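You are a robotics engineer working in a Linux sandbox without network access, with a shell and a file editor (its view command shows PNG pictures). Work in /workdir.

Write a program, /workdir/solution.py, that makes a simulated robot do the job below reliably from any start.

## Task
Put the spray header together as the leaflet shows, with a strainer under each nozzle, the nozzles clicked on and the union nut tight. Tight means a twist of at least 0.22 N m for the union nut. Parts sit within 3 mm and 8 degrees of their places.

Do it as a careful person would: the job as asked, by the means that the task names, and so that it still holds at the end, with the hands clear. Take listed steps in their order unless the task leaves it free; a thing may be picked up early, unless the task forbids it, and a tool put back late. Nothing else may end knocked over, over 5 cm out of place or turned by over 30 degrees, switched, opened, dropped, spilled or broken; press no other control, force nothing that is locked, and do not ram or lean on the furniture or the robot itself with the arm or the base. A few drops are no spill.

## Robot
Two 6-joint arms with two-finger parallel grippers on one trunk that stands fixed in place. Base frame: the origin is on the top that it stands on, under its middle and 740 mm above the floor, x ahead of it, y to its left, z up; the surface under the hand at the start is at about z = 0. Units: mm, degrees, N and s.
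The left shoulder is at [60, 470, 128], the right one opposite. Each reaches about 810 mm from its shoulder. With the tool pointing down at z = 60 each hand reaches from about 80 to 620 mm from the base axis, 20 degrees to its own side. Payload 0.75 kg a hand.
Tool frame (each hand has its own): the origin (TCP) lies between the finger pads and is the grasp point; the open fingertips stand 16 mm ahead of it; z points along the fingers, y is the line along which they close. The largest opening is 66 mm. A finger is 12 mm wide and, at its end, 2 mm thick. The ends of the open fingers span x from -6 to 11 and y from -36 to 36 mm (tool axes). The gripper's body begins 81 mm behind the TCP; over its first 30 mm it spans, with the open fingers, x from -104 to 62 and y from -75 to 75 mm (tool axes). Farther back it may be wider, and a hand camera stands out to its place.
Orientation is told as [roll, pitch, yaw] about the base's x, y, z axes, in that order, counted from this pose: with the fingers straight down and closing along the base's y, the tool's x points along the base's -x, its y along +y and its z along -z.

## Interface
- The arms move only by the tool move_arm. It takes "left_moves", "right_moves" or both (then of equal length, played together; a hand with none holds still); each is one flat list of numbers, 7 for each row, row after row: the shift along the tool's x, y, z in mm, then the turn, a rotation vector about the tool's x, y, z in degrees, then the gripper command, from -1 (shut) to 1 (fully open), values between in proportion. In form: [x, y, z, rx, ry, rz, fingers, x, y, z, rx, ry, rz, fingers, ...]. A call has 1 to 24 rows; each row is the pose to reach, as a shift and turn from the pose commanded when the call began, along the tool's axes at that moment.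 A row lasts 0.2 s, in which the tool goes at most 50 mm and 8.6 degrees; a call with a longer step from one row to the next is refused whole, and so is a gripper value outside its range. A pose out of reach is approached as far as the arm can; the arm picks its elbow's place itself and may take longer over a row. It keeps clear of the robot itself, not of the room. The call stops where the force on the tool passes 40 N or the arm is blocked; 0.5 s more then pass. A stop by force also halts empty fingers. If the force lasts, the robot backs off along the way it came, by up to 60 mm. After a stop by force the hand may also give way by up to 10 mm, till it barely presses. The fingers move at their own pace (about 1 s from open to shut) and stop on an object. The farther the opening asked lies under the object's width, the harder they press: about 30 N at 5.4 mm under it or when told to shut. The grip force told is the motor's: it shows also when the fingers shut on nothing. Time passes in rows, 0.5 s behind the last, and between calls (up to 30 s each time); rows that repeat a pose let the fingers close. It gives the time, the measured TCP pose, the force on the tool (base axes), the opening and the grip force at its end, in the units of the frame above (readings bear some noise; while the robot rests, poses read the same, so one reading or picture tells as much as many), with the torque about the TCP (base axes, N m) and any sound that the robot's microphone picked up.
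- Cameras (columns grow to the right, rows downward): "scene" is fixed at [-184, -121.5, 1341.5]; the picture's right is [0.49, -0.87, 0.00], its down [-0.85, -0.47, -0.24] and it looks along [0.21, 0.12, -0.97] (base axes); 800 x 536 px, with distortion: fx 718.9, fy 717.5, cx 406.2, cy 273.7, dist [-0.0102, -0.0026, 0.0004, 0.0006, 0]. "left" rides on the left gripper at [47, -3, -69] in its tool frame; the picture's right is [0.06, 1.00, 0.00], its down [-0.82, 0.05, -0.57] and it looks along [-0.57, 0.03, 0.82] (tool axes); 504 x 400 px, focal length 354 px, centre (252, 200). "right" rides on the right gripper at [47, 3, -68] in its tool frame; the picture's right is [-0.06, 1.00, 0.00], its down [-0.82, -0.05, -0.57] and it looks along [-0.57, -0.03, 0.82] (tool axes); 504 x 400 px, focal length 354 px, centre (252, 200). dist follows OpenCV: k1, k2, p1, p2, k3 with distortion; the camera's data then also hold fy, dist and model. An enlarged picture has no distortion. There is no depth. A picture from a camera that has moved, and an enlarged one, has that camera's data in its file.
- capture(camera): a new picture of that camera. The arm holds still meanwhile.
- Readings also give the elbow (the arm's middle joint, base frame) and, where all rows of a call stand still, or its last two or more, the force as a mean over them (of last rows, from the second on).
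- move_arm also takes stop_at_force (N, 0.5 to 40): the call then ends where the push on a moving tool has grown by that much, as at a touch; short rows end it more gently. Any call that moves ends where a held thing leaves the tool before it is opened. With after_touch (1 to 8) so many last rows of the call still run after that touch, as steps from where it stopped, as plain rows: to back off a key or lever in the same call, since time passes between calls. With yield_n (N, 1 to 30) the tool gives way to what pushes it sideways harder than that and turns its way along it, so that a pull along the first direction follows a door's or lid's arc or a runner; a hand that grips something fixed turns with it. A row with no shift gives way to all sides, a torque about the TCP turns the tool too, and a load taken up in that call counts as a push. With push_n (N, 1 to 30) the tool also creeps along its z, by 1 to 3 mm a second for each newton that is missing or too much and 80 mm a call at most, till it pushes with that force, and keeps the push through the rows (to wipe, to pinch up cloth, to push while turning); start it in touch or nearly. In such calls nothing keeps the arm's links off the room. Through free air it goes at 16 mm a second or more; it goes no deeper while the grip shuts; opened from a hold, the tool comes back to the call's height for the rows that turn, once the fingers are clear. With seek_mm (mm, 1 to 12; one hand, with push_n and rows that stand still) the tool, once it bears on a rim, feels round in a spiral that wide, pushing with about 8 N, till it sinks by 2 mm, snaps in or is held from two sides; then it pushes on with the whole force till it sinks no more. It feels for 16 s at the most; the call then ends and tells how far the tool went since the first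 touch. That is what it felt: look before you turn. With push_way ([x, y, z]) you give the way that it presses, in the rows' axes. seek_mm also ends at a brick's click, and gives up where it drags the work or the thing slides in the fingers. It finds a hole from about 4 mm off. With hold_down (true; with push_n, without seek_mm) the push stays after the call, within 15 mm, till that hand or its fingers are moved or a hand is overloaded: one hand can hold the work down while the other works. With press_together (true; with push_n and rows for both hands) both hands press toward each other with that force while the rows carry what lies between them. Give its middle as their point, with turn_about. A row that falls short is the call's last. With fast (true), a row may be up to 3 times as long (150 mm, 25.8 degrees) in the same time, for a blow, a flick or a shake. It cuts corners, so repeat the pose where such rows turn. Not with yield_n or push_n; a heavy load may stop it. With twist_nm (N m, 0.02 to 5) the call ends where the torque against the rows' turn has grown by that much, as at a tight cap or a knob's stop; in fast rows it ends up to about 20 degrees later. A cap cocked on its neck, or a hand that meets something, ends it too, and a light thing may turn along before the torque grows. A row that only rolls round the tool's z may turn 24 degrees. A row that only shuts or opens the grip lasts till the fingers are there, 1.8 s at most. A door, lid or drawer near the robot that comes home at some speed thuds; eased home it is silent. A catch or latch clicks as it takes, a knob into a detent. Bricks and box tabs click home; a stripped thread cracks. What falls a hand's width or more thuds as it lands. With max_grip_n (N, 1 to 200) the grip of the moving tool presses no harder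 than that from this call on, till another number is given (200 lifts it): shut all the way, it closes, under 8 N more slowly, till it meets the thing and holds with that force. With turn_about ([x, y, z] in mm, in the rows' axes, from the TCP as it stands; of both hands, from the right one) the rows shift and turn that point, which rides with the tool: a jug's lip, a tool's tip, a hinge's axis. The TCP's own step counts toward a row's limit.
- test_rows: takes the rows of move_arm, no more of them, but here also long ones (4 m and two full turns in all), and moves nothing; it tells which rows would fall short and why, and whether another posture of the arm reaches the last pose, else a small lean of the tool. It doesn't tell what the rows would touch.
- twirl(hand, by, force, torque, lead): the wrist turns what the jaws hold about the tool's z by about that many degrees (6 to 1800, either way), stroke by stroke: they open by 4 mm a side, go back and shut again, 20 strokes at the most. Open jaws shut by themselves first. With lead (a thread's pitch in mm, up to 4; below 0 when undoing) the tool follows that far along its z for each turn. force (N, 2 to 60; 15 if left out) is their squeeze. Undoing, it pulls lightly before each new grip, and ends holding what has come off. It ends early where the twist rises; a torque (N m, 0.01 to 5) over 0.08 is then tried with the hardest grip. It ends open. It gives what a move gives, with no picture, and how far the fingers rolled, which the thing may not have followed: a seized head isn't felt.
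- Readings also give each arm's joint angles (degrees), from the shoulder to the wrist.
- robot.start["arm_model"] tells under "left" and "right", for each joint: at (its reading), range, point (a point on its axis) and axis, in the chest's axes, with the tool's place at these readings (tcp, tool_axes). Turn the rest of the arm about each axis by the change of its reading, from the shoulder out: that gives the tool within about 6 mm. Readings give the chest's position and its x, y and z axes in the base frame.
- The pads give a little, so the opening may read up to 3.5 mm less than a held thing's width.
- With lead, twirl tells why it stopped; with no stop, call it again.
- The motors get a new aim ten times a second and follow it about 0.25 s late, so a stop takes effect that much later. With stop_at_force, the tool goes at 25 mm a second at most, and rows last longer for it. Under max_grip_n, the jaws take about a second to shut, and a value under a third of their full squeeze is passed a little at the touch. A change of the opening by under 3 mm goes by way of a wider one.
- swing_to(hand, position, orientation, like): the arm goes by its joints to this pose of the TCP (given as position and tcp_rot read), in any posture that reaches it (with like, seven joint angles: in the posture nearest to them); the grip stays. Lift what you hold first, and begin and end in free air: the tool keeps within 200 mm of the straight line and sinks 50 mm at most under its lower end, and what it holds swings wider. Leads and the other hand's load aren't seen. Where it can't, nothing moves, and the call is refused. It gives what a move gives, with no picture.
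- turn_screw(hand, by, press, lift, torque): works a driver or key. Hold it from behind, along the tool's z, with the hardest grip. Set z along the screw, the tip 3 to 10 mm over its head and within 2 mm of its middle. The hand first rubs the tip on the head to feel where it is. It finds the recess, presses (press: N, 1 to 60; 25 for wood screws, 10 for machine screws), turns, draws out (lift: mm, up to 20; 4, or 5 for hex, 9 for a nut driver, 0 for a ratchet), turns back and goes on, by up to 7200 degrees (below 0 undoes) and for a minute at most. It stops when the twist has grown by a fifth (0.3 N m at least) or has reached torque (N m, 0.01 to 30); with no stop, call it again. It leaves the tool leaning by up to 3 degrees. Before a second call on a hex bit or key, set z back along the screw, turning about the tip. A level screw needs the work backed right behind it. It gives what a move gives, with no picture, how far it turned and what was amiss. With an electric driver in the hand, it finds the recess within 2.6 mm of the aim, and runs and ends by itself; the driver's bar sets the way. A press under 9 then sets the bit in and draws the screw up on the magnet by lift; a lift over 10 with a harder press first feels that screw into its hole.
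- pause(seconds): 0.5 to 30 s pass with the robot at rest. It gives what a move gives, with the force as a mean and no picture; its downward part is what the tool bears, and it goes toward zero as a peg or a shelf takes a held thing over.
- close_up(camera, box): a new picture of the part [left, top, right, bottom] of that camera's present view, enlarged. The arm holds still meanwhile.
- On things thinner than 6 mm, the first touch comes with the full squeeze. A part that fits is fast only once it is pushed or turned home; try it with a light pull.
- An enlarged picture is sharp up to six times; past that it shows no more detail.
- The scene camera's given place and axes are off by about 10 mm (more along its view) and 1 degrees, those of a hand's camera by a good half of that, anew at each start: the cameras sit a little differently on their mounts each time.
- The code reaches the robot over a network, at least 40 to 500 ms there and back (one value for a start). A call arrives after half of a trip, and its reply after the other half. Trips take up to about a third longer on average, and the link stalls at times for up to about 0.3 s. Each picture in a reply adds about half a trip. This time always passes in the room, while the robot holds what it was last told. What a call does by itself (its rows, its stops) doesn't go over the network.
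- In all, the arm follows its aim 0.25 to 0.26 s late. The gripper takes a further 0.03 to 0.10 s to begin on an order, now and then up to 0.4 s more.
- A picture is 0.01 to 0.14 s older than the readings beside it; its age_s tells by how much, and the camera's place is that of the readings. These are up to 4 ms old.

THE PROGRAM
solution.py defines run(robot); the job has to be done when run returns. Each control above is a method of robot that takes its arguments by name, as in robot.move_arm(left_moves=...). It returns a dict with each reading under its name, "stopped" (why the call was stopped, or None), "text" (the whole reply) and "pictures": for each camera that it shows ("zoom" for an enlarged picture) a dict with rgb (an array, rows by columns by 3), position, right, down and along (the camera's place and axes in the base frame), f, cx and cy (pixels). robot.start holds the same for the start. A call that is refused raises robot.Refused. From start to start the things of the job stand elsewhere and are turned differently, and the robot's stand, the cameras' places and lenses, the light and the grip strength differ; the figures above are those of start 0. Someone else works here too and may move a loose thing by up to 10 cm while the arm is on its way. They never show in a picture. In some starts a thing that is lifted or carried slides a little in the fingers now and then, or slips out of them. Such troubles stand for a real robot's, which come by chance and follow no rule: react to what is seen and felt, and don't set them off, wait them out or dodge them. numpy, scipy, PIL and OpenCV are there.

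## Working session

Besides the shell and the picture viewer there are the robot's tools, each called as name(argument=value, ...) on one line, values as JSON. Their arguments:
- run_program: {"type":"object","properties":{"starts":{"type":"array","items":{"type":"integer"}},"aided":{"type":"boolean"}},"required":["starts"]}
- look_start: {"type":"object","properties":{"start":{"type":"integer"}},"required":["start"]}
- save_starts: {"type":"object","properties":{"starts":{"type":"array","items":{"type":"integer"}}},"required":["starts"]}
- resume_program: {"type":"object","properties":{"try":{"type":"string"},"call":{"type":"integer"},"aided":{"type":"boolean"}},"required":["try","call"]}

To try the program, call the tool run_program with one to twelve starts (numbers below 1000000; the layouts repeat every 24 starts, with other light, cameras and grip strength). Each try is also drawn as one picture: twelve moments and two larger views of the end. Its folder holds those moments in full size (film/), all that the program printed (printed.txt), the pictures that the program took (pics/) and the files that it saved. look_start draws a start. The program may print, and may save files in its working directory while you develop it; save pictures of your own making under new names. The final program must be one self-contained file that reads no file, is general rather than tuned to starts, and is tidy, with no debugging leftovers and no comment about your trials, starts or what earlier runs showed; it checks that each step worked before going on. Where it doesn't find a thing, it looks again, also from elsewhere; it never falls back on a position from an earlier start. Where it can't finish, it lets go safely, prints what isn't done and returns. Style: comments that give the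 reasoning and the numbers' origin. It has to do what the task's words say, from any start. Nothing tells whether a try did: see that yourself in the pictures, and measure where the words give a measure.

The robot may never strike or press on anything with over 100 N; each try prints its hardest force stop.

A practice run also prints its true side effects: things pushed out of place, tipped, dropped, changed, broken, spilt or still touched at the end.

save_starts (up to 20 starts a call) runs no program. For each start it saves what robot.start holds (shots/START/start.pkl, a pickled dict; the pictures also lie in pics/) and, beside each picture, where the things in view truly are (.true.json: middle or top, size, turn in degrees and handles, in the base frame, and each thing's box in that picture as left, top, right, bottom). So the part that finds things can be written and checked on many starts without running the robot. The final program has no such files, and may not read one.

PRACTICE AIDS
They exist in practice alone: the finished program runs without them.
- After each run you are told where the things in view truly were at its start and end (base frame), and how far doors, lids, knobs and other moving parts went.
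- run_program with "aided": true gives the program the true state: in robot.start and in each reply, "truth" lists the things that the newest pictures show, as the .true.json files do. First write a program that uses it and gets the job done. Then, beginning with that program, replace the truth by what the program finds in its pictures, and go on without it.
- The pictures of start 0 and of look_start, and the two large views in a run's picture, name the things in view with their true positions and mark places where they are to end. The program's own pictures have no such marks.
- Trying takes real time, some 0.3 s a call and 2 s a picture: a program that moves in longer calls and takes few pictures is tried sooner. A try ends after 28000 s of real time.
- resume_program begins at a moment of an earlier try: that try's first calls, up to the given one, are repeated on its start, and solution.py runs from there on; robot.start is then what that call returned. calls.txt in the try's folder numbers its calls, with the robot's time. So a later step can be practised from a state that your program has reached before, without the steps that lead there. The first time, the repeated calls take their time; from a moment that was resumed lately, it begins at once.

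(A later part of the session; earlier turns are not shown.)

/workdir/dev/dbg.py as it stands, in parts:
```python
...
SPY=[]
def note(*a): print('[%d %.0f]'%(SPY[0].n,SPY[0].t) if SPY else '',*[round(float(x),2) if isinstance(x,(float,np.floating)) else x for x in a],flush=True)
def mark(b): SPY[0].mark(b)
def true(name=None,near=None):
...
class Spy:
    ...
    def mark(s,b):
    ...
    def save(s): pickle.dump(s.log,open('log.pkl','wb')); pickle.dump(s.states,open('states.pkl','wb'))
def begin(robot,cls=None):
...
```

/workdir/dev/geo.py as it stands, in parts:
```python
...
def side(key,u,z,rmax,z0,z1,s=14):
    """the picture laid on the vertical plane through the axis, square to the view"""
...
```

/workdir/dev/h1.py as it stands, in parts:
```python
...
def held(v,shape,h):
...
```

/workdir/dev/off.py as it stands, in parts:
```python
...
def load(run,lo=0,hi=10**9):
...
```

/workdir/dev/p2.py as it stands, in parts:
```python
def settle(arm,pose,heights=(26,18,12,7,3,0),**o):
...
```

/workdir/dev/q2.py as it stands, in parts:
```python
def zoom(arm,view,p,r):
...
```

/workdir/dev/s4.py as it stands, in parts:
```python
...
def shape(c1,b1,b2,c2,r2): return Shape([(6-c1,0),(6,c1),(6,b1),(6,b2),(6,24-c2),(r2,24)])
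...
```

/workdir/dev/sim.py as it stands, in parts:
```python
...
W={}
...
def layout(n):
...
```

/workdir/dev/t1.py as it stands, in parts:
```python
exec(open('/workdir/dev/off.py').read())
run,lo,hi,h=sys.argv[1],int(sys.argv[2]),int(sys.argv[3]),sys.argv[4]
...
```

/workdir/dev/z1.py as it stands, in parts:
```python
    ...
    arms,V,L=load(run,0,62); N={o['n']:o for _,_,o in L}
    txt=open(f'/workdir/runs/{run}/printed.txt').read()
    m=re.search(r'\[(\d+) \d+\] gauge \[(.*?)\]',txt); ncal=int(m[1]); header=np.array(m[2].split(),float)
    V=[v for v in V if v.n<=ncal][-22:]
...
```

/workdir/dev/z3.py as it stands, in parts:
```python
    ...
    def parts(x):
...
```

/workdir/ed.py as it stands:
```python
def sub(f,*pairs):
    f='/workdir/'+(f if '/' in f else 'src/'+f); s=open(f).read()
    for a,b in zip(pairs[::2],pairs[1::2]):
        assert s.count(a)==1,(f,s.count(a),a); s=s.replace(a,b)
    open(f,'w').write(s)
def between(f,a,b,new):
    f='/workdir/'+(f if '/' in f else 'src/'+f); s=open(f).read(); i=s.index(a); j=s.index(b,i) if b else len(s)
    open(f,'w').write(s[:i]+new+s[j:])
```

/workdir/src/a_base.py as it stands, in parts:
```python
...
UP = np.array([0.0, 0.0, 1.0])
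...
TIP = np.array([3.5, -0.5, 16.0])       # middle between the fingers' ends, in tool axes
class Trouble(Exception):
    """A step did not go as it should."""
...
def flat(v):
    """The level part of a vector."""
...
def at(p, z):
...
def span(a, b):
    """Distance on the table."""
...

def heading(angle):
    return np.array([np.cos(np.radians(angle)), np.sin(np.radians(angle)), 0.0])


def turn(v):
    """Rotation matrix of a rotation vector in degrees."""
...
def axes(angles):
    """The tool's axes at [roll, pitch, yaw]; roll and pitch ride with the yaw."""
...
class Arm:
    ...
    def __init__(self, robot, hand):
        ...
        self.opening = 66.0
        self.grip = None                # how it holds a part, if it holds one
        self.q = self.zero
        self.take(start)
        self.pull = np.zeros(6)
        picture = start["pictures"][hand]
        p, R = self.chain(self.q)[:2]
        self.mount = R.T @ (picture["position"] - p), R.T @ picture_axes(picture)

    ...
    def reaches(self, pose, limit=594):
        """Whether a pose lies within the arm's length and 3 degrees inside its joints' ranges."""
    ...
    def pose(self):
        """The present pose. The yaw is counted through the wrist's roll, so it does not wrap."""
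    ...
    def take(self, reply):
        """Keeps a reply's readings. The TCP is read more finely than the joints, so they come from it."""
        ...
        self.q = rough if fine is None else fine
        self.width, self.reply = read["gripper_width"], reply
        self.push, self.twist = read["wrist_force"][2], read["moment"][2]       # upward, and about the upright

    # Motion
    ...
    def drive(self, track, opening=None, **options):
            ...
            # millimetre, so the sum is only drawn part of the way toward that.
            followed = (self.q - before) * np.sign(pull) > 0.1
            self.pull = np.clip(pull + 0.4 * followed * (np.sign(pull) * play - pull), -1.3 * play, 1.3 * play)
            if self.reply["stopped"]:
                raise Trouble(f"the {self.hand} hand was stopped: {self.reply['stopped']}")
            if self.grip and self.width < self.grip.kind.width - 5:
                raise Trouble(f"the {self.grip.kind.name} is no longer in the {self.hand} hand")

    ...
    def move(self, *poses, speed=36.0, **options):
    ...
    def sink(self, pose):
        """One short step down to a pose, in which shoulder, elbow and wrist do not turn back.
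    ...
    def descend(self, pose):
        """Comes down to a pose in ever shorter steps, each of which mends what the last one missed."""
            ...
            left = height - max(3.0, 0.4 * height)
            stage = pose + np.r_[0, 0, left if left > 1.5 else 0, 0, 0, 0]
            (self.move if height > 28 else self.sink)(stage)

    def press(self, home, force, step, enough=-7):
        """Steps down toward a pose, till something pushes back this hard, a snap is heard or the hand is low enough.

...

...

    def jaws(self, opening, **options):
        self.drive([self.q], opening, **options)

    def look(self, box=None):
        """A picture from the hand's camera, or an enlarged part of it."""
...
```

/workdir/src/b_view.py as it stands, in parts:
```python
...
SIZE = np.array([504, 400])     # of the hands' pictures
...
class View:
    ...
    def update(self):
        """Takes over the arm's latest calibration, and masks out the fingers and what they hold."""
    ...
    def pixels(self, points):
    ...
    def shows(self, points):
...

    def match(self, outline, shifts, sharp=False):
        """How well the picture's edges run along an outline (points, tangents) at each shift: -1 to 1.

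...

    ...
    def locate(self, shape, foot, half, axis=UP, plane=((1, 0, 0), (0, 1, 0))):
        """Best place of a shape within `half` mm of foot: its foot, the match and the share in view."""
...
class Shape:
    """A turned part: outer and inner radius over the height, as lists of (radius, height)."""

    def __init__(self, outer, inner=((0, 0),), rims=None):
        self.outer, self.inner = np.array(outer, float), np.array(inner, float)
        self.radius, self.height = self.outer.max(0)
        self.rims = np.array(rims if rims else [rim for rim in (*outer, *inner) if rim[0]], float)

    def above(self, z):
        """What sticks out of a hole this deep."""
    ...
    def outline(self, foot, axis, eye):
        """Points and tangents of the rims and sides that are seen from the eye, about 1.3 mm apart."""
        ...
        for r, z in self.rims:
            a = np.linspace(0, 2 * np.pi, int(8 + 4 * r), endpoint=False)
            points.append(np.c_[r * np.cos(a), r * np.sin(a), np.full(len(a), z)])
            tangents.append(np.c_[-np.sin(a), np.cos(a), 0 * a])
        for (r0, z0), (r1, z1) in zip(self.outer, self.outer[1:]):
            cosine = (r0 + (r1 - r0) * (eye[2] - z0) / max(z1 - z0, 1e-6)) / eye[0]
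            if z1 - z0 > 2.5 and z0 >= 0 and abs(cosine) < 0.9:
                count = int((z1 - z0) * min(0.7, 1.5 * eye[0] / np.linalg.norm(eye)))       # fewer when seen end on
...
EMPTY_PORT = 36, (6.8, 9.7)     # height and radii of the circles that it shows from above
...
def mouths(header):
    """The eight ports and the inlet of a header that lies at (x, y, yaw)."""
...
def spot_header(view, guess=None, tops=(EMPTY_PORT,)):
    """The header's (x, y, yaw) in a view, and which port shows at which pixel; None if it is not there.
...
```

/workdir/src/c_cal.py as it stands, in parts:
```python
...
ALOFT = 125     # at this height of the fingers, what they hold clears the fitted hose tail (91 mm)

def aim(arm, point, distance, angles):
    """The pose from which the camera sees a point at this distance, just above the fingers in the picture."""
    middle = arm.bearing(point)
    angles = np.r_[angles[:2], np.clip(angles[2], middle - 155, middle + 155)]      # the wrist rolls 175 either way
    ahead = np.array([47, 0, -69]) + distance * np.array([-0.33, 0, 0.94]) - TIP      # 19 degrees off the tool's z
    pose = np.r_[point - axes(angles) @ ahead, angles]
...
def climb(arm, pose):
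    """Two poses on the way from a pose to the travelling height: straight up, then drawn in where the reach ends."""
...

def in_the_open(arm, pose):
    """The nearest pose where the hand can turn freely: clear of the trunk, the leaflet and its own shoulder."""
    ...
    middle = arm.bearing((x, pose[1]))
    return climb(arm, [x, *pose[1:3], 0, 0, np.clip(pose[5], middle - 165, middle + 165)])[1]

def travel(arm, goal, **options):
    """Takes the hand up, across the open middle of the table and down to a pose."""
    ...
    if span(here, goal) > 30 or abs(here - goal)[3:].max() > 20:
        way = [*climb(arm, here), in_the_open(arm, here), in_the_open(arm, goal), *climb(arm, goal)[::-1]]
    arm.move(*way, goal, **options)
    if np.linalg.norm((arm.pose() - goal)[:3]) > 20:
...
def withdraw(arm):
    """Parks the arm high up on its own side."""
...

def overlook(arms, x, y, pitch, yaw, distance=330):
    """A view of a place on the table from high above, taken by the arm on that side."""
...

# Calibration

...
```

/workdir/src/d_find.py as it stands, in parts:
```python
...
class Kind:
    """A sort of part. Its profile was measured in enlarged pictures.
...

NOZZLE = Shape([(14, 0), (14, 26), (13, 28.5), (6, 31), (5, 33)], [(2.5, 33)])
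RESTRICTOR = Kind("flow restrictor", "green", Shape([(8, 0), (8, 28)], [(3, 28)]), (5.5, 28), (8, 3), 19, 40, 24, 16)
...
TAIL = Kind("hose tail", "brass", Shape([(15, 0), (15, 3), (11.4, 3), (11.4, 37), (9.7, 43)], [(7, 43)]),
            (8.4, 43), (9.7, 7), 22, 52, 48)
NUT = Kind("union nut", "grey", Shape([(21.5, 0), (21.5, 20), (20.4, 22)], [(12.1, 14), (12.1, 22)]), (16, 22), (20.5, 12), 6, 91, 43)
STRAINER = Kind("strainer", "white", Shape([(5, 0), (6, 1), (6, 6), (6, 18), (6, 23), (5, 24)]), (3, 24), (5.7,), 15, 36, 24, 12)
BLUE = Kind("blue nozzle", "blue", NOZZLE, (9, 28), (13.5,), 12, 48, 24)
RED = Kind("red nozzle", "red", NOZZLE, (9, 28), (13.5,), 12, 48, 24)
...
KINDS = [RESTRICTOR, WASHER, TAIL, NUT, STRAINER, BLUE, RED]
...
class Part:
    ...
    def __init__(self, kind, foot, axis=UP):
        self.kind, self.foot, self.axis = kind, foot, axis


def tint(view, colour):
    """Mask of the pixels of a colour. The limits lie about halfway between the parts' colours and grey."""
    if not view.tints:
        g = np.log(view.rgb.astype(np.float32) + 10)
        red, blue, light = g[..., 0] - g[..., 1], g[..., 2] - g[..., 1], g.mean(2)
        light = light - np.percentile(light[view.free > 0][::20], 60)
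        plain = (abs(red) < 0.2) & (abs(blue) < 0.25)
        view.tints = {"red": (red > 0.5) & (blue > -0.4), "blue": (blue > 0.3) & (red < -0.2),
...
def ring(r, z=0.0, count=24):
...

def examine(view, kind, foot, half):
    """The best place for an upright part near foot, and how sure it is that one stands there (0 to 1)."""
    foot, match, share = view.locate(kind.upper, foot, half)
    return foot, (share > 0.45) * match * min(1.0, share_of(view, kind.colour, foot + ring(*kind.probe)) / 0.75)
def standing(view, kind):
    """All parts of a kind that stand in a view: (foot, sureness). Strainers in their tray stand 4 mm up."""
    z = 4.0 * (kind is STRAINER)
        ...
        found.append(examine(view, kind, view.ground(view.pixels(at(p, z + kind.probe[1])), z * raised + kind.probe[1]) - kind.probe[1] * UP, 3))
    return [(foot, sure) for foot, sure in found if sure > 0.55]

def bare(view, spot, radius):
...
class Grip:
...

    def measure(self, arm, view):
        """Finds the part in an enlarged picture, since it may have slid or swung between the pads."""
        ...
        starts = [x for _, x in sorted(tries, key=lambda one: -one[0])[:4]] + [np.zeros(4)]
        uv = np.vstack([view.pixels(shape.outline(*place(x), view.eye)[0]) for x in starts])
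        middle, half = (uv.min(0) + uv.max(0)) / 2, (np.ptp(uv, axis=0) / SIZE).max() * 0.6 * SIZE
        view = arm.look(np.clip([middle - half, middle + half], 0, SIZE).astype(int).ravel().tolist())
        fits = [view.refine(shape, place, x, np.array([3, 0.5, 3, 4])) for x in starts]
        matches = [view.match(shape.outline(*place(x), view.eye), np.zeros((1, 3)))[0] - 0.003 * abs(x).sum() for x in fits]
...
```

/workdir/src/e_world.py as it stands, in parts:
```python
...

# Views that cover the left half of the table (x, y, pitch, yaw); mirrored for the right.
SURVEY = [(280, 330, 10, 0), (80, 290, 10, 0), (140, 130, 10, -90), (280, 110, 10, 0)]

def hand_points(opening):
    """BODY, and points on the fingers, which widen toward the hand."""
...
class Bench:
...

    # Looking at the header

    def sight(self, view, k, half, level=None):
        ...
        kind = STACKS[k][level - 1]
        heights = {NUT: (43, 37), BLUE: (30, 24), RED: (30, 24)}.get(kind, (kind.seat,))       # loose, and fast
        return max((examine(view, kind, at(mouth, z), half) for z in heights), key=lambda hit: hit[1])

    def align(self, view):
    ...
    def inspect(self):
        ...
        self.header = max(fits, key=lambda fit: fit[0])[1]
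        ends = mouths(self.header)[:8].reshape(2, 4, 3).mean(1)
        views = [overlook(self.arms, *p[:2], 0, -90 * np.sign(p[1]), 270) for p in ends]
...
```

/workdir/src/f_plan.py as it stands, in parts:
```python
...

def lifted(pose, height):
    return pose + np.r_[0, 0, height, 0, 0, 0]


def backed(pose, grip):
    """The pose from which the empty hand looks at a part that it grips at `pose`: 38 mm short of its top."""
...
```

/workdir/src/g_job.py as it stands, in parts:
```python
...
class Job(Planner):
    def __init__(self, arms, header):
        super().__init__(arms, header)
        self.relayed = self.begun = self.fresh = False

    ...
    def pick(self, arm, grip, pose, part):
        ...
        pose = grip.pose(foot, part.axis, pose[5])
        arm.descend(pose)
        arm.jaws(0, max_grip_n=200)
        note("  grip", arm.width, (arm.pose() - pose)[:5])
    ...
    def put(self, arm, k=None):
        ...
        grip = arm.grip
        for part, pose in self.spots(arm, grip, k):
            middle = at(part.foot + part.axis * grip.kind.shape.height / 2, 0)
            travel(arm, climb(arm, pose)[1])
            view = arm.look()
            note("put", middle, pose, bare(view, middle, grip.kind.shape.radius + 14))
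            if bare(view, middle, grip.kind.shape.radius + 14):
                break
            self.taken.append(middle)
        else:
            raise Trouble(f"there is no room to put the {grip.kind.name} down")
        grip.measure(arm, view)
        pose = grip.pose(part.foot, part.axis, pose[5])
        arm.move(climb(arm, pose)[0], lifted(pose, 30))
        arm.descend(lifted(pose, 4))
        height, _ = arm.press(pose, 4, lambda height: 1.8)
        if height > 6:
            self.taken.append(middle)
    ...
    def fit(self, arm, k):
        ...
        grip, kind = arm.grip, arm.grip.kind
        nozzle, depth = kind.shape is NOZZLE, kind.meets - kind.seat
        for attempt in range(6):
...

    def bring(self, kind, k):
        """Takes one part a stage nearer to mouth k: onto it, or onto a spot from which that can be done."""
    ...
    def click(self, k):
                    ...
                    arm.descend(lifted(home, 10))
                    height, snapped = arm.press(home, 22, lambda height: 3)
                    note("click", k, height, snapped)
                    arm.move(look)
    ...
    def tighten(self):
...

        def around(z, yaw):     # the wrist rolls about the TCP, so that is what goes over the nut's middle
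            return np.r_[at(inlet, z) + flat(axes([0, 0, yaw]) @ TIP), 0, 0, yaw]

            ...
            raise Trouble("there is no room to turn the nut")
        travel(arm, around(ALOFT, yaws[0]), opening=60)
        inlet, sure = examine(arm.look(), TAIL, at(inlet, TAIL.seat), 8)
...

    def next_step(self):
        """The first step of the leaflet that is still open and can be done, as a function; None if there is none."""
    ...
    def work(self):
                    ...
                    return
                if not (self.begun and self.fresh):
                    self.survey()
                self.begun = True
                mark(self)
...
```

```bash
cd /workdir && cp -r src src_028 && python3 - <<'E'
from ed import *
sub('a_base.py',
'''        self.grip = None                # how it holds a part, if it holds one
''','''        self.grip = None                # how it holds a part, if it holds one
        self.snapped = False            # whether a snap has been heard since this was cleared
''',
'''        self.width, self.reply = read["gripper_width"], reply
''','''        self.width, self.reply = read["gripper_width"], reply
        self.snapped |= "snap" in reply.get("text", "")
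''',
'''            followed = (self.q - before) * np.sign(pull) > 0.1
            self.pull = np.clip(pull + 0.4 * followed * (np.sign(pull) * play - pull), -1.3 * play, 1.3 * play)
''','''            followed = (self.q - before) * np.sign(pull) > 0.1
            limit = play * (1 + 0.3 * followed)
            self.pull = np.clip(pull + 0.4 * followed * (np.sign(pull) * play - pull), -limit, limit)
''')
between('a_base.py','    def press(self','    def jaws(self','''    def settle(self, pose):
        """Comes down to a pose with open fingers, and mends a miss of over 2 mm to the side."""
        self.descend(pose)
        for _ in range(3):
            if span(self.pose(), pose) > 2:
                self.move(pose)

    def press(self, home, force, step, enough=-7):
        """Steps down toward a pose, till something pushes back this hard, a snap is heard or the hand is low enough.

        Says how high above that pose it then stands. The soft joints add some 2.5 N a mm.
        """
        free = self.push
        for _ in range(20):
            height = self.pose()[2] - home[2]
            if self.push - free > force or self.snapped or height < enough:
                break
            self.sink(lifted(home, height - step(height)))
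        return self.pose()[2] - home[2]

    def send(self, rows, **options):
        """Plays rows as they are, and gives the reason if they were stopped."""
        rows = [[*row, self.opening / 33 - 1] for row in rows]
        self.take(self.robot.move_arm(**{self.hand + "_moves": np.ravel(rows).tolist()}, **options))
        if self.reply["stopped"]:
            self.pull = np.zeros(6)     # a stop sets the command to where the arm is
        return self.reply["stopped"]

    def seek(self):
        """Feels round for the hole that the held part has just missed."""
        self.send([[0] * 6], push_n=5, seek_mm=3, push_way=(-axes(self.pose()[3:])[2]).tolist())

    def roll(self, angle, lead=0.0, **options):
        """Turns the wrist alone, going down by `lead` mm a turn; says whether a rising twist stopped it."""
        for part in np.diff(np.linspace(0, angle, int(abs(angle) // 151) + 2)):
            turns = np.linspace(0, part, int(abs(part) // 24) + 2)[1:]      # a row may roll 24 degrees
            stopped = self.send([[0, 0, lead * a / 360, 0, 0, a] for a in turns], **options)
            if stopped and "torque" not in stopped:
                raise Trouble(f"the {self.hand} hand was stopped: {stopped}")
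            if stopped:
                return True
        return False

''')
sub('a_base.py','''            if self.reply["stopped"]:
                raise Trouble(f"the {self.hand} hand was stopped: {self.reply['stopped']}")
''','''            if self.reply["stopped"]:
                raise Trouble(f"the {self.hand} hand was stopped: {self.reply['stopped']}")
'''.replace('''"]:
                raise''','''"]:
                self.pull = np.zeros(6)
                raise'''),
'''def heading(angle):''','''def lifted(pose, height):
    return pose + np.r_[0, 0, height, 0, 0, 0]


def heading(angle):''',
'''            stage = pose + np.r_[0, 0, left if left > 1.5 else 0, 0, 0, 0]
''','''            stage = lifted(pose, left if left > 1.5 else 0)
''')
sub('f_plan.py','''def lifted(pose, height):
    return pose + np.r_[0, 0, height, 0, 0, 0]


''','')
sub('b_view.py','''    def match(self, outline''','''    def zoom(self, points):
        """An enlarged picture of what lies round these points; the arm must still stand where it stood."""
        uv = self.pixels(points)
        middle = (uv.min(0) + uv.max(0)) / 2
        half = np.clip((np.ptp(uv, axis=0) / SIZE).max() * 0.6, 1 / 12, 1 / 2) * SIZE      # sharp up to six times
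        middle = np.clip(middle, half, SIZE - half)
        return self.arm.look(np.ravel([middle - half, middle + half]).astype(int).tolist())

    def match(self, outline''',
'''    """A turned part: outer and inner radius over the height, as lists of (radius, height)."""

    def __init__(self, outer, inner=((0, 0),), rims=None):
        self.outer, self.inner = np.array(outer, float), np.array(inner, float)
''','''    """A turned part: outer and inner radius over the height, as lists of (radius, height).

    rims: the corners that show as edges. soft: a rounded one, which shows only against the background.
    """

    def __init__(self, outer, inner=((0, 0),), rims=None, soft=None):
        self.outer, self.inner, self.soft = np.array(outer, float), np.array(inner, float), soft
''',
'''            a = np.linspace(0, 2 * np.pi, int(8 + 4 * r), endpoint=False)
''','''            a = np.linspace(0, 2 * np.pi, int(8 + 4 * r), endpoint=False)
            if z == self.soft:
                a = a[eye[0] * np.cos(a) < r]
''')
sub('d_find.py',
'''NOZZLE = Shape([(14, 0), (14, 26), (13, 28.5), (6, 31), (5, 33)], [(2.5, 33)])''',
'''NOZZLE = Shape([(14, 0), (14, 25.4), (12.4, 28.8), (6, 30.6), (5, 33)], [(2.75, 33)],
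               [(14, 0), (14, 25.4), (12.4, 28.8), (5, 33), (2.75, 33)], soft=25.4)''',
'''NUT = Kind("union nut", "grey", Shape([(21.5, 0), (21.5, 20), (20.4, 22)], [(12.1, 14), (12.1, 22)]), (16, 22), (20.5, 12), 6, 91, 43)
''','''NUT = Kind("union nut", "grey", Shape([(21, 0), (21, 17), (20.4, 20)], [(12.2, 15.5), (12.2, 20)], soft=17),
           (16, 20), (20.5, 12), 6, 91, 43)
NUT_ON_TAIL = Shape([(21, 0), (21, 17), (20.4, 20), (11.4, 20), (11.4, 42)], rims=[(21, 0), (21, 17), (20.4, 20), (11.8, 20)], soft=17)
''',
'''        uv = np.vstack([view.pixels(shape.outline(*place(x), view.eye)[0]) for x in starts])
        middle, half = (uv.min(0) + uv.max(0)) / 2, (np.ptp(uv, axis=0) / SIZE).max() * 0.6 * SIZE
        view = arm.look(np.clip([middle - half, middle + half], 0, SIZE).astype(int).ravel().tolist())
''','''        view = view.zoom(np.vstack([shape.outline(*place(x), view.eye)[0] for x in starts]))
''','def measure(self, arm, view):','def measure(self, view):')
E
export OMP_NUM_THREADS=1 OPENBLAS_NUM_THREADS=1
cat > dev/n1.py <<'E'
exec(open('/workdir/dev/off.py').read())
import re
for run in sys.argv[1:]:
    arms,V,L=load(run,60); txt=open(f'runs/{run}/printed.txt').read()
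    h=np.array(re.search(r'gauge \[(.*?)\]',txt)[1].split(),float)
    n0=int(re.search(r'\[(\d+) \d+\] pick union',txt)[1]); n1=int(re.search(r'\[(\d+) \d+\] TROUBLE the union',txt)[1])
    for v in V:
        if n0-5<v.n<n1+30 or v.n in (744,):
            p=at(h,60)
            if v.shows(p+ring(21)).mean()>.6 and v.f<400:
                s=[v.locate(NUT_ON_TAIL,at(h,z),6) for z in (43,37)]; t=examine(v,TAIL,at(h,48),6)
                print(run[-1],v.n,'nut' if v.n>=n1 else '   ','%.0f %.0f'%(np.linalg.norm(p-v.eye),np.degrees(np.arctan2(span(p,v.eye),v.eye[2]-60))),[(round(a[1],2),round(a[2],2)) for a in s],round(float(t[1]),2),(s[0][0]-t[0])[:2])
        if v.n==n0: print('pick',examine(v,NUT,at(np.array(re.search(r'pick union nut \S+ \S+ \[(.*?)\]',txt)[1].split(),float),0),13)[1])
E
python3 dev/n1.py 028_start8 028_start5 028_start0
```

```text
8 165     165 17 [(0.47, 1.0), (0.51, 1.0)] 0.86 [ 0.67 -1.07]
pick 0.7495849132537842
8 176     161 21 [(0.39, 0.57), (0.41, 0.42)] 0.87 [ 0.89 -1.47]
8 191 nut 148 37 [(0.68, 1.0), (0.54, 1.0)] 0.58 [-0.21  0.49]
8 194 nut 309 20 [(0.82, 1.0), (0.81, 1.0)] 0.59 [ 0.68 -0.23]
8 198 nut 270 42 [(0.8, 1.0), (0.78, 1.0)] 0.42 [0.5  0.29]
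8 205 nut 400 48 [(0.7, 1.0), (0.73, 1.0)] 0.33 [ 0.69 -0.72]
8 214 nut 294 24 [(0.72, 0.98), (0.64, 0.99)] 0.64 [ 0.46 -0.1 ]
8 216 nut 269 3 [(0.76, 0.69), (0.75, 0.7)] 0.67 [0.59 0.22]
8 744 nut 158 21 [(0.73, 1.0), (0.62, 1.0)] 0.6 [ 0.35 -0.58]
5 146     156 16 [(0.46, 1.0), (0.51, 1.0)] 0.86 [ 0.91 -1.32]
pick 0.7776669263839722
5 172 nut 142 43 [(0.75, 1.0), (0.66, 1.0)] 0.46 [-0.02  0.34]
5 175 nut 308 23 [(0.77, 0.82), (0.74, 0.82)] 0.51 [-2.77 -2.33]
5 181 nut 294 17 [(0.74, 0.9), (0.69, 0.89)] 0.59 [0.53 0.54]
5 185 nut 265 43 [(0.8, 1.0), (0.74, 1.0)] 0.46 [0.36 0.28]
5 192 nut 404 49 [(0.78, 1.0), (0.78, 1.0)] 0.35 [0.56 0.68]
0 145     163 17 [(0.45, 1.0), (0.5, 1.0)] 0.87 [ 0.87 -1.6 ]
pick 0.7633007168769836
0 175 nut 144 42 [(0.78, 1.0), (0.65, 1.0)] 0.51 [ 0.32 -0.66]
0 178 nut 294 13 [(0.81, 1.0), (0.77, 1.0)] 0.66 [-0.09 -0.41]
0 181 nut 263 44 [(0.79, 1.0), (0.78, 1.0)] 0.46 [ 0.48 -0.84]
0 184 nut 264 43 [(0.75, 1.0), (0.75, 1.0)] 0.46 [-0.11 -0.18]
0 191 nut 369 44 [(0.77, 1.0), (0.78, 1.0)] 0.44 [ 0.55 -1.17]
0 200 nut 299 28 [(0.76, 1.0), (0.73, 1.0)] 0.55 [ 0.55 -0.96]
```

```bash
cd /workdir && python3 - <<'E'
from ed import *
sub('b_view.py','if z1 - z0 > 2.5 and z0 >= 0 and abs(cosine) < 0.9:','if z1 - z0 > 2.5 and z0 >= 0 and z1 <= self.rims[:, 1].max() and abs(cosine) < 0.9:')
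sub('c_cal.py','''def aim(arm, point, distance, angles):
    """The pose from which the camera sees a point at this distance, just above the fingers in the picture."""
''','''def aim(arm, point, distance, angles, off=19):
    """The pose from which the camera sees a point at this distance, `off` degrees off the tool's z.

    At 19 degrees the point lies just above the fingers in the picture.
    """
''','''distance * np.array([-0.33, 0, 0.94]) - TIP      # 19 degrees off the tool's z''','''distance * (turn([0, -off, 0]) @ UP) - TIP''',
'''def in_the_open(arm, pose):''','''def in_the_open(arm, pose, z):''','[x, *pose[1:3], 0, 0,','[x, pose[1], z, 0, 0,',
'''        way = [*climb(arm, here), in_the_open(arm, here), in_the_open(arm, goal), *climb(arm, goal)[::-1]]
''','''        z = max(here[2], goal[2])
        way = [*climb(arm, here), in_the_open(arm, here, z), in_the_open(arm, goal, z), *climb(arm, goal)[::-1]]
''')
between('c_cal.py','def overlook(','# Calibration','''def overlook(arms, arm, pose):
    """A view from a pose high over the table, between wide open fingers and with the other arm out of the way."""
    withdraw(arms[arm is arms[0]])
    travel(arm, pose, opening=66)
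    return arm.look()


def find_header(arms, tops=(EMPTY_PORT,)):
    """The header's rough place, and the view that shows it."""
    for x, y, yaw in ((210, 40, 0), (210, -80, 0), (230, 130, -30), (230, -130, 30), (290, 40, 0), (170, -40, 60),
                      (170, 40, -60), (290, -60, 0), (220, 200, -70), (220, -200, 70)):
        arm = arms[y < 0]
        view = overlook(arms, arm, aim(arm, np.array([x, y, 0]), 355, [0, 8, yaw]))
        spotted = spot_header(view, tops=tops)
        if spotted:
            return spotted[0], view
    raise Trouble("the header was not found")


''')
sub('d_find.py','''        self.kind, self.foot, self.axis = kind, foot, axis
''','''        self.kind, self.foot, self.axis = kind, foot, axis

    def middle(self):
        return self.foot + self.axis * self.kind.shape.height / 2

    def bounds(self):
        """Points round it, with some margin."""
        size = np.hypot(self.kind.shape.radius, self.kind.shape.height / 2) + 3
        return self.middle() + size * np.vstack([np.eye(3), -np.eye(3)])
''','''    return [(foot, sure) for foot, sure in found if sure > 0.55]''','''    return [Part(kind, foot) for foot, sure in found if sure > 0.5]''',
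'''"""All parts of a kind that stand in a view: (foot, sureness). Strainers''','''"""What looks like upright parts of a kind in a view. Strainers''')
between('e_world.py','# Views that cover','def hand_points','''# Where parts may be, and what the hands aim at to look there (x, y, yaw; mirrored for the right hand).
TABLE = np.array([(x, y, 15) for x in range(-20, 411, 25) for y in range(-525, 526, 25)], float)
OUTLOOKS = [(x, y, yaw) for x in (80, 150, 220, 290) for y in range(0, 421, 70) for yaw in (0, -90)]


''')
sub('e_world.py','''    # Looking at the header
''','''    def sweep(self, places, weights, count):
        """Views from high above, each from where the most is seen of the places that have been seen the least."""
        posts, hand, options = self.posts(), hand_points(66), []
        for arm in self.arms:
            for x, y, yaw in OUTLOOKS:
                pose = aim(arm, np.array([x, y * arm.side, 0]), 330, [0, 10, yaw * arm.side])
                if self.room(pose, hand, posts) > 30 and arm.reaches(pose):
                    R = axes(pose[3:])
                    rays = places - pose[:3] - R @ (arm.mount[0] - TIP)
                    u, v, w = (rays @ R @ arm.mount[1]).T
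                    # In the picture with a margin, above or between the open fingers, and within 40 degrees of plumb.
                    shown = (abs(u) < 0.62 * w) & (abs(v) < 0.48 * w) & ((abs(u) < 0.24 * w) | (v < -0.27 * w))
                    options.append((arm, pose, shown & (np.hypot(*rays.T[:2]) < -0.85 * rays[:, 2])))
        pose = min((arm.pose() for arm in self.arms), key=lambda pose: abs(pose[1]))
        for _ in range(count):
            gains = [weights[shown].sum() * np.exp(-span(pose, other) / 700) for _, other, shown in options]
            arm, pose, shown = options.pop(np.argmax(gains))
            yield overlook(self.arms, arm, pose)
            weights[shown] *= 0.05

    # Looking at the header
''','''        heights = {NUT: (43, 37), BLUE: (30, 24), RED: (30, 24)}.get(kind, (kind.seat,))       # loose, and fast
        return max((examine(view, kind, at(mouth, z), half) for z in heights), key=lambda hit: hit[1])
''','''        heights = {NUT: (43, 40, 37), BLUE: (30, 24), RED: (30, 24)}.get(kind, (kind.seat,))       # loose to fast
        shape = NUT_ON_TAIL if kind is NUT else None
        return max((examine(view, kind, at(mouth, z), half, shape) for z in heights), key=lambda hit: hit[1])
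''')
sub('d_find.py','def examine(view, kind, foot, half):','def examine(view, kind, foot, half, shape=None):','view.locate(kind.upper, foot, half)','view.locate(shape or kind.upper, foot, half)')
between('e_world.py','        ends = mouths(self.header)[:8]',None,'''        tops = mouths(self.header) + np.outer([12] * 8 + [25], UP)
        unseen = np.ones(9)
        for view in self.sweep(tops, unseen, 8):
            for k in np.nonzero(unseen)[0]:
                bounds = tops[k] + np.vstack([ring(22, z) for z in (-25, 25)] if k == 8 else [ring(16, z) for z in (-15, 15)])
                if view.shows(bounds).all() and span(tops[k], view.eye) < view.eye[2] - tops[k, 2] and self.review(view.zoom(bounds), k):
                    unseen[k] = 0
            if not unseen.any():
                break

    def review(self, view, k):
        """Corrects the count of the parts on mouth k by a view of it; says whether that view was clear."""
        now = self.level[k]
        sure = {n: self.sight(view, k, 5, n)[1] for n in range(len(STACKS[k]) + 1) if abs(n - now) < 2}
        note("inspect", k, now, {n: round(float(s), 2) for n, s in sure.items()})
        if sure.get(now + 1, 0) > 0.55:
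            self.level[k] += 1
        elif sure[now] < 0.35 and sure.get(now - 1, 0) > 0.6:
            self.level[k] -= 1
            self.fast.discard(k)
        return sure[self.level[k]] > 0.5

    # Looking for the loose parts

    def wanted(self):
        """The kinds of which not all are accounted for; the larger first, as a smaller may seem to lie in them."""
        kinds = sorted(KINDS, key=lambda kind: -kind.shape.radius)
        return [kind for kind in kinds if sum(part.kind is kind for part in self.parts) < len(self.missing(kind))]

    def new(self, part):
        """Whether a part stands clear of the leaflet, the header and the parts that are known."""
        p = part.middle()
        return (p[0] < 425 and not self.on_header(p)
                and all(span(p, other.middle()) > part.kind.shape.radius + other.kind.shape.radius - 4 for other in self.parts))

    def survey(self):
        """Looks over the table till all loose parts are found. Each is confirmed in an enlarged picture."""
        self.parts = []
        middle = (TABLE[:, 0] > 10) & (TABLE[:, 0] < 390) & (abs(TABLE[:, 1]) < 400)
        for view in self.sweep(TABLE, np.where(middle, 1.0, 0.1), 28):
            for kind in self.wanted():
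                for part in standing(view, kind):
                    if kind in self.wanted() and self.new(part):
                        part.foot, sure = examine(view.zoom(part.bounds()), kind, part.foot, 3)
                        note("found", kind.name, part.foot, sure, [t[:2] for t in true(near=part.foot) if span(t[1], part.foot) < 20])
                        if sure > 0.62:
                            self.parts.append(part)
            if not self.wanted():
                break
        self.back = max([self.back] + [part.foot[0] + part.kind.shape.radius + 15 for part in self.parts])
''')
sub('g_job.py','''        arm.descend(pose)
        arm.jaws(0, max_grip_n=200)''','''        arm.settle(pose)
        arm.jaws(0, max_grip_n=200)''','self.relayed = self.begun = self.fresh = False','self.relayed = self.begun = False',
'''                if not (self.begun and self.fresh):
                    self.survey()
''','''                self.survey()
''')
between('g_job.py','        for part, pose in self.spots(arm, grip, k):','        if height > 6:','''        for part, pose in self.spots(arm, grip, k):
            middle = at(part.middle(), 0)
            travel(arm, climb(arm, aim(arm, middle, 230, [0, 0, pose[5]], 12))[1])
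            view = arm.look()
            note("put", middle, pose, bare(view, middle, grip.kind.shape.radius + 14))
            if bare(view, middle, grip.kind.shape.radius + 14):
                break
            self.taken.append(middle)
        else:
            raise Trouble(f"there is no room to put the {grip.kind.name} down")
        grip.measure(view)
        pose = grip.pose(part.foot, part.axis, pose[5])
        travel(arm, lifted(pose, 30))
        arm.descend(lifted(pose, 4))
        height = arm.press(pose, 4, lambda height: 2)
''')
between('g_job.py','        nozzle, depth = kind.shape is NOZZLE','    def bring(','''        depth = kind.meets - kind.seat
        # A nozzle is first only slid over its port. The others go home, give or take the 3 mm that the height may be off.
        enough, entered = (9, 13) if kind.shape is NOZZLE else (-7, 2.5) if kind is TAIL else (1.5, min(depth - 4.5, 6))
        for attempt in range(5):
            stance = self.stance_at(arm, grip, k)
            if stance is None:
                raise Trouble(f"the {kind.name} has swung too far in the fingers")
            home = stance[0]
            travel(arm, waiting(home, grip))
            view = arm.look()
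            mouth, sure = self.sight(view, k, 8)
            note("fit", k, attempt, home, sure, flat(mouth - mouths(self.header)[k]))
            if sure < 0.5:
                raise Trouble(f"the place for the {kind.name} is not where it was")
            grip.measure(view)
            home = grip.pose(at(mouth, kind.seat), UP, home[5])
            arm.move(lifted(home, depth + 22))
            arm.descend(lifted(home, depth + 4))
            note("  over", (arm.pose() - home)[:5], true(kind.name.split()[-1], mouth))
            height = arm.press(home, 6, lambda h: 0.5 * h - 3 if 16 < h < depth - 4 else 3.5, enough)
            note("  seat", height, False, true(kind.name.split()[-1], mouth))
            if height > entered:
                arm.seek()
                height = arm.pose()[2] - home[2]
                note("  sought", height, arm.reply["stopped"], true(kind.name.split()[-1], mouth))
            if height < entered + 1.5:
                break
            arm.move(lifted(arm.pose(), depth + 20 - height))
        else:
            raise Trouble(f"the {kind.name} does not go into its place")
        if kind.shape is NOZZLE:
            # A nozzle clicks on as askew as it is held. Let go for a moment, it drops level onto its bead.
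            arm.grip = None
            arm.jaws(kind.width + 6)
            arm.jaws(0)
            arm.press(home, 22, lambda height: 3, -9)
            note("  seat", arm.pose()[2] - home[2], arm.snapped, true(kind.name.split()[-1], mouth))
            arm.grip = grip
        view = self.release(arm)
        _, sure = self.sight(view, k, 8, self.level[k] + 1)
        note("  fitted", sure, true(kind.name.split()[-1], mouth))
        if arm.snapped:
            arm.snapped = False
            self.fast.add(k)
        if sure < 0.5:
            raise Trouble(f"the {kind.name} did not stay in its place")
        self.level[k] += 1

''')
sub('g_job.py','''                    height, snapped = arm.press(home, 22, lambda height: 3)
''','''                    height = arm.press(home, 22, lambda height: 3)
                    snapped, arm.snapped = arm.snapped, False
''')
between('g_job.py','        travel(arm, around(ALOFT, yaws[0]), opening=60)','    def next_step','''        for stroke in range(2200 // int(yaws[0] - yaws[-1] - 25)):      # some three turns of 2 mm bring it home
            # Each stroke may drag the header a little, so the nut is sighted anew from above.
            travel(arm, around(ALOFT, yaws[0]), opening=60)
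            inlet, sure = self.sight(arm.look(), 8, 10)
            note("nut", arm.hand, yaws[0], yaws[-1], sure, inlet, true("header"))
            if sure < 0.5:
                raise Trouble("the nut is not where it was")
            self.header[:2] = inlet[:2]
            arm.settle(around(inlet[2] + NUT.grip, yaws[0]))
            arm.jaws(0, max_grip_n=15)
            if not -4 < arm.width - NUT.width < 3:
                raise Trouble("the nut was not gripped")
            snug = arm.roll(arm.pose()[5] - yaws[-1] - 25, 2, twist_nm=0.15)
            note("  stroke", yaws[0] - arm.pose()[5], arm.twist, arm.width, snug)
            tight = snug and self.pull_tight(arm, yaws[-1])
            arm.jaws(60, max_grip_n=200)
            arm.move(lifted(arm.pose(), 50), around(ALOFT, arm.pose()[5]))
            if tight:
                self.fast.add(8)
                return self.inspect()
        raise Trouble("the nut does not come tight")

    def pull_tight(self, arm, last_yaw):
        """Turns the gripped nut on in small steps; says whether it came tight before the wrist ran out of room.

        The header begins to turn on the table at about 0.6 N m, so a twist that stays high counts as well.
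        """
        arm.jaws(0, max_grip_n=200)
        twists = [0, 0, 0]
        while arm.pose()[5] > last_yaw:
            arm.roll(3 if len(twists) == 3 or twists[-1] > 0.15 else 8)
            note("  pull", arm.twist)
            twists.append(arm.twist)
            if twists[-1] > TIGHT or min(twists[-4:]) > 0.7 * TIGHT:
                return True
        return False

''')
sub('g_job.py','''        def around(z, yaw):     # the wrist rolls about the TCP, so that is what goes over the nut's middle
            return np.r_[at(inlet, z) + flat(axes([0, 0, yaw]) @ TIP), 0, 0, yaw]''','''        def around(z, yaw):     # the wrist rolls about the TCP; the nut's middle goes a third of the way from there to TIP
            return np.r_[at(inlet, z) + 0.67 * flat(axes([0, 0, yaw]) @ TIP), 0, 0, yaw]''')
E
cat > dev/q1.py <<'E'
def run(robot):
    r,b=begin(robot,Job)
    try:
        if 'STATE' in globals():
            b.begun=True
            try:
                while step:=b.next_step(): step(); mark(b)
            except Trouble as t: note('TROUBLE',t)
        b.work(); b.free_hands(); note('UNDONE',b.undone())
    except Exception: note(traceback.format_exc())
    finally:
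        r.save(); open('notes.txt','w').write(''.join(NOTES))
E
python3 - <<'E'
s=open('/workdir/dev/dbg.py').read()
s=s.replace("def note(*a): print('[%d %.0f]'%(SPY[0].n,SPY[0].t) if SPY else '',*[round(float(x),2) if isinstance(x,(float,np.floating)) else x for x in a],flush=True)",
"""NOTES=[]
def note(*a):
    s=' '.join(map(str,['[%d %.0f]'%(SPY[0].n,SPY[0].t) if SPY else '',*[round(float(x),2) if isinstance(x,(float,np.floating)) else x for x in a]]))
    NOTES.append(s+'\\n'); open('notes.txt','a').write(s+'\\n')
    if 'UNDONE' in s or 'Traceback' in s: print(s)""")
open('/workdir/dev/dbg.py','w').write(s)
E
sed -i 's/printed.txt/notes.txt/' dev/st.py dev/h2.py
export OMP_NUM_THREADS=1 OPENBLAS_NUM_THREADS=1
cat > dev/sw.py <<'E'
# dry run of the sweep: which poses, what coverage
exec(open('/workdir/dev/sim.py').read().split("if __name__=='__main__':\n  for n")[0])
b=layout(4); W.update(b=b,room=(99,),rows=0,calls=0,log=[],w=0)
for a in b.arms: withdraw(a)
middle = (TABLE[:, 0] > 10) & (TABLE[:, 0] < 390) & (abs(TABLE[:, 1]) < 400); w=np.where(middle,1.,.1); w0=w.copy()
for i,v in enumerate(b.sweep(TABLE,w,28)):
    a=min(b.arms,key=lambda a:abs(a.pose()[1])); print(i,[a.pose().round().tolist() for a in b.arms if abs(a.pose()[2]-220)>3],'unseen',(w==w0)[middle].sum(),(w==w0).sum(),W['room'],W['rows'])
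print(TABLE[(w==w0)][:,:2].astype(int).tolist())
E
python3 dev/sw.py | cut -c1-900; python3 dev/n1.py 028_start0 2>&1 | head -3
```

```text
0 [[220.0, -304.0, 235.0, 0.0, 10.0, 90.0]] unseen 465 774 (np.float64(46.3), 'left', array([362., 471., 247.,   0.,   1.,  -0.])) 28
1 [[209.0, -56.0, 235.0, 0.0, 10.0, 90.0]] unseen 376 684 (np.float64(46.3), 'left', array([362., 471., 247.,   0.,   1.,  -0.])) 40
2 [[126.0, 210.0, 235.0, -0.0, 10.0, 0.0]] unseen 293 601 (np.float64(46.3), 'left', array([362., 471., 247.,   0.,   1.,  -0.])) 68
3 [[56.0, 280.0, 235.0, 0.0, 10.0, -0.0]] unseen 218 525 (np.float64(46.3), 'left', array([362., 471., 247.,   0.,   1.,  -0.])) 78
4 [[56.0, -141.0, 235.0, -0.0, 10.0, -0.0]] unseen 171 472 (np.float64(46.3), 'left', array([362., 471., 247.,   0.,   1.,  -0.])) 103
5 [[291.0, -374.0, 235.0, 0.0, 10.0, 90.0]] unseen 133 434 (np.float64(46.3), 'left', array([362., 471., 247.,   0.,   1.,  -0.])) 122
6 [[291.0, -94.0, 235.0, 0.0, 10.0, 90.0]] unseen 94 386 (np.float64(46.3), 'left', array([362., 471., 247.,   0.,   1.,  -0.])) 135
7 [[196.0, 279.0, 235.0, -0.0, 10.0, -0.0]] unseen 64 353 (np.float64(46.3), 'left', array([362., 471., 247.,   0.,   1.,  -0.])) 161
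8 [[79.0, 234.0, 235.0, 0.0, 10.0, -90.0]] unseen 46 322 (np.float64(46.3), 'left', array([362., 471., 247.,   0.,   1.,  -0.])) 180
9 [[81.0, -374.0, 235.0, 0.0, 10.0, 90.0]] unseen 29 299 (np.float64(46.3), 'left', array([362., 471., 247.,   0.,   1.,  -0.])) 219
10 [[196.0, -421.0, 235.0, -0.0, 10.0, -0.0]] unseen 15 271 (np.float64(46.3), 'left', array([362., 471., 247.,   0.,   1.,  -0.])) 242
11 [[291.0, -164.0, 235.0, -0.0, 10.0, 90.0]] unseen 14 227 (np.float64(46.3), 'left', array([362., 471., 247.,   0.,   1.,  -0.])) 261
12 [[126.0, 420.0, 235.0, 0.0, 10.0, 0.0]] unseen 11 221 (np.float64(46.3), 'left', array([362., 471., 247.,   0.,   1.,  -0.])) 286
13 [[196.0, 140.0, 235.0, 0.0, 10.0, -0.0]] unseen 8 169 (np.float64(46.3), 'left', array([362., 471., 247.,   0.,   1.,  -0.])) 303
14 [[147.0, -43.0, 235.0, 0.0, 10.0, 90.0]] unseen 5 160 (np.float64(46.3), 'left', array([362., 471., 247.,   0.,   1.,  -0.])) 332
15 [[56.0, -421.0, 235.0, -0.0, 10.0, -0.0]] unseen 3 154 (np.float64(46.3), 'left', array([362., 471., 247.,   0.,   1.,  -0.])) 355
16 [[196.0, -281.0, 235.0, -0.0, 10.0, 0.0]] unseen 3 127 (np.float64(46.3), 'left', array([362., 471., 247.,   0.,   1.,  -0.])) 370
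17 [[80.0, -304.0, 235.0, 0.0, 10.0, 90.0]] unseen 2 122 (np.float64(46.3), 'left', array([362., 471., 247.,   0.,   1.,  -0.])) 390
18 [[56.0, 420.0, 235.0, 0.0, 10.0, 0.0]] unseen 2 115 (np.float64(46.3), 'left', array([362., 471., 247.,   0.,   1.,  -0.])) 419
19 [[196.0, 420.0, 235.0, -0.0, 10.0, -0.0]] unseen 1 102 (np.float64(46.3), 'left', array([362., 471., 247.,   0.,   1.,  -0.])) 430
20 [[80.0, 304.0, 235.0, 0.0, 10.0, -90.0]] unseen 1 88 (np.float64(46.3), 'left', array([362., 471., 247.,   0.,   1.,  -0.])) 451
21 [[80.0, 374.0, 235.0, 0.0, 10.0, -90.0]] unseen 1 81 (np.float64(46.3), 'left', array([362., 471., 247.,   0.,   1.,  -0.])) 465
22 [[266.0, 349.0, 235.0, 0.0, 10.0, 0.0]] unseen 1 75 (np.float64(46.3), 'left', array([362., 471., 247.,   0.,   1.,  -0.])) 487
23 [[189.0, -25.0, 235.0, -0.0, 10.0, -0.0]] unseen 1 73 (np.float64(46.3), 'left', array([362., 471., 247.,   0.,   1.,  -0.])) 508
24 [[151.0, -234.0, 235.0, -0.0, 10.0, 90.0]] unseen 1 68 (np.float64(46.3), 'left', array([362., 471., 247.,   0.,   1.,  -0.])) 526
25 [[81.0, -444.0, 235.0, 0.0, 10.0, 90.0]] unseen 1 62 (np.float64(46.3), 'left', array([362., 471., 247.,   0.,   1.,  -0.])) 542
26 [[126.0, -420.0, 235.0, 0.0, 10.0, 0.0]] unseen 1 58 (np.float64(46.3), 'left', array([362., 471., 247.,   0.,   1.,  -0.])) 567
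27 [[196.0, -210.0, 235.0, -0.0, 10.0, -0.0]] unseen 1 55 (np.float64(46.3), 'left', array([362., 471., 247.,   0.,   1.,  -0.])) 582
[[-20, -525], [-20, -500], [-20, -475], [-20, -400], [-20, -175], [-20, -150], [-20, -125], [-20, -100], [-20, -75], [-20, 0], [-20, 25], [-20, 50], [-20, 75], [-20, 100], [-20, 125], [-20, 150], [-20, 175], [-20, 200], [-20, 400], [-20, 425], [-20, 450], [-20, 475], [-20, 500], [-20, 525], [5, -525], [5, -500], [5, -475], [5, -400], [5, -125], [5, -75], [5, 0], [5, 75], [5, 125], [5, 200], [5, 400], [5, 425], [5, 450], [5, 475], [5, 500], [5, 525], [30, 0], [80, -525], [80, -500], [80, 500], [80, 525], [155, -525], [155, 525], [230, -525], [280, -525], [305, -525], [305, 525], [355, -525], [355, 525], [380, -525], [380, 525]]
0 145     163 17 [(0.41, 1.0), (0.46, 1.0)] 0.87 [-0.52  0.81]
pick 0.7633007168769836
0 175 nut 144 42 [(0.77, 1.0), (0.61, 1.0)] 0.51 [ 0.32 -0.66]
```

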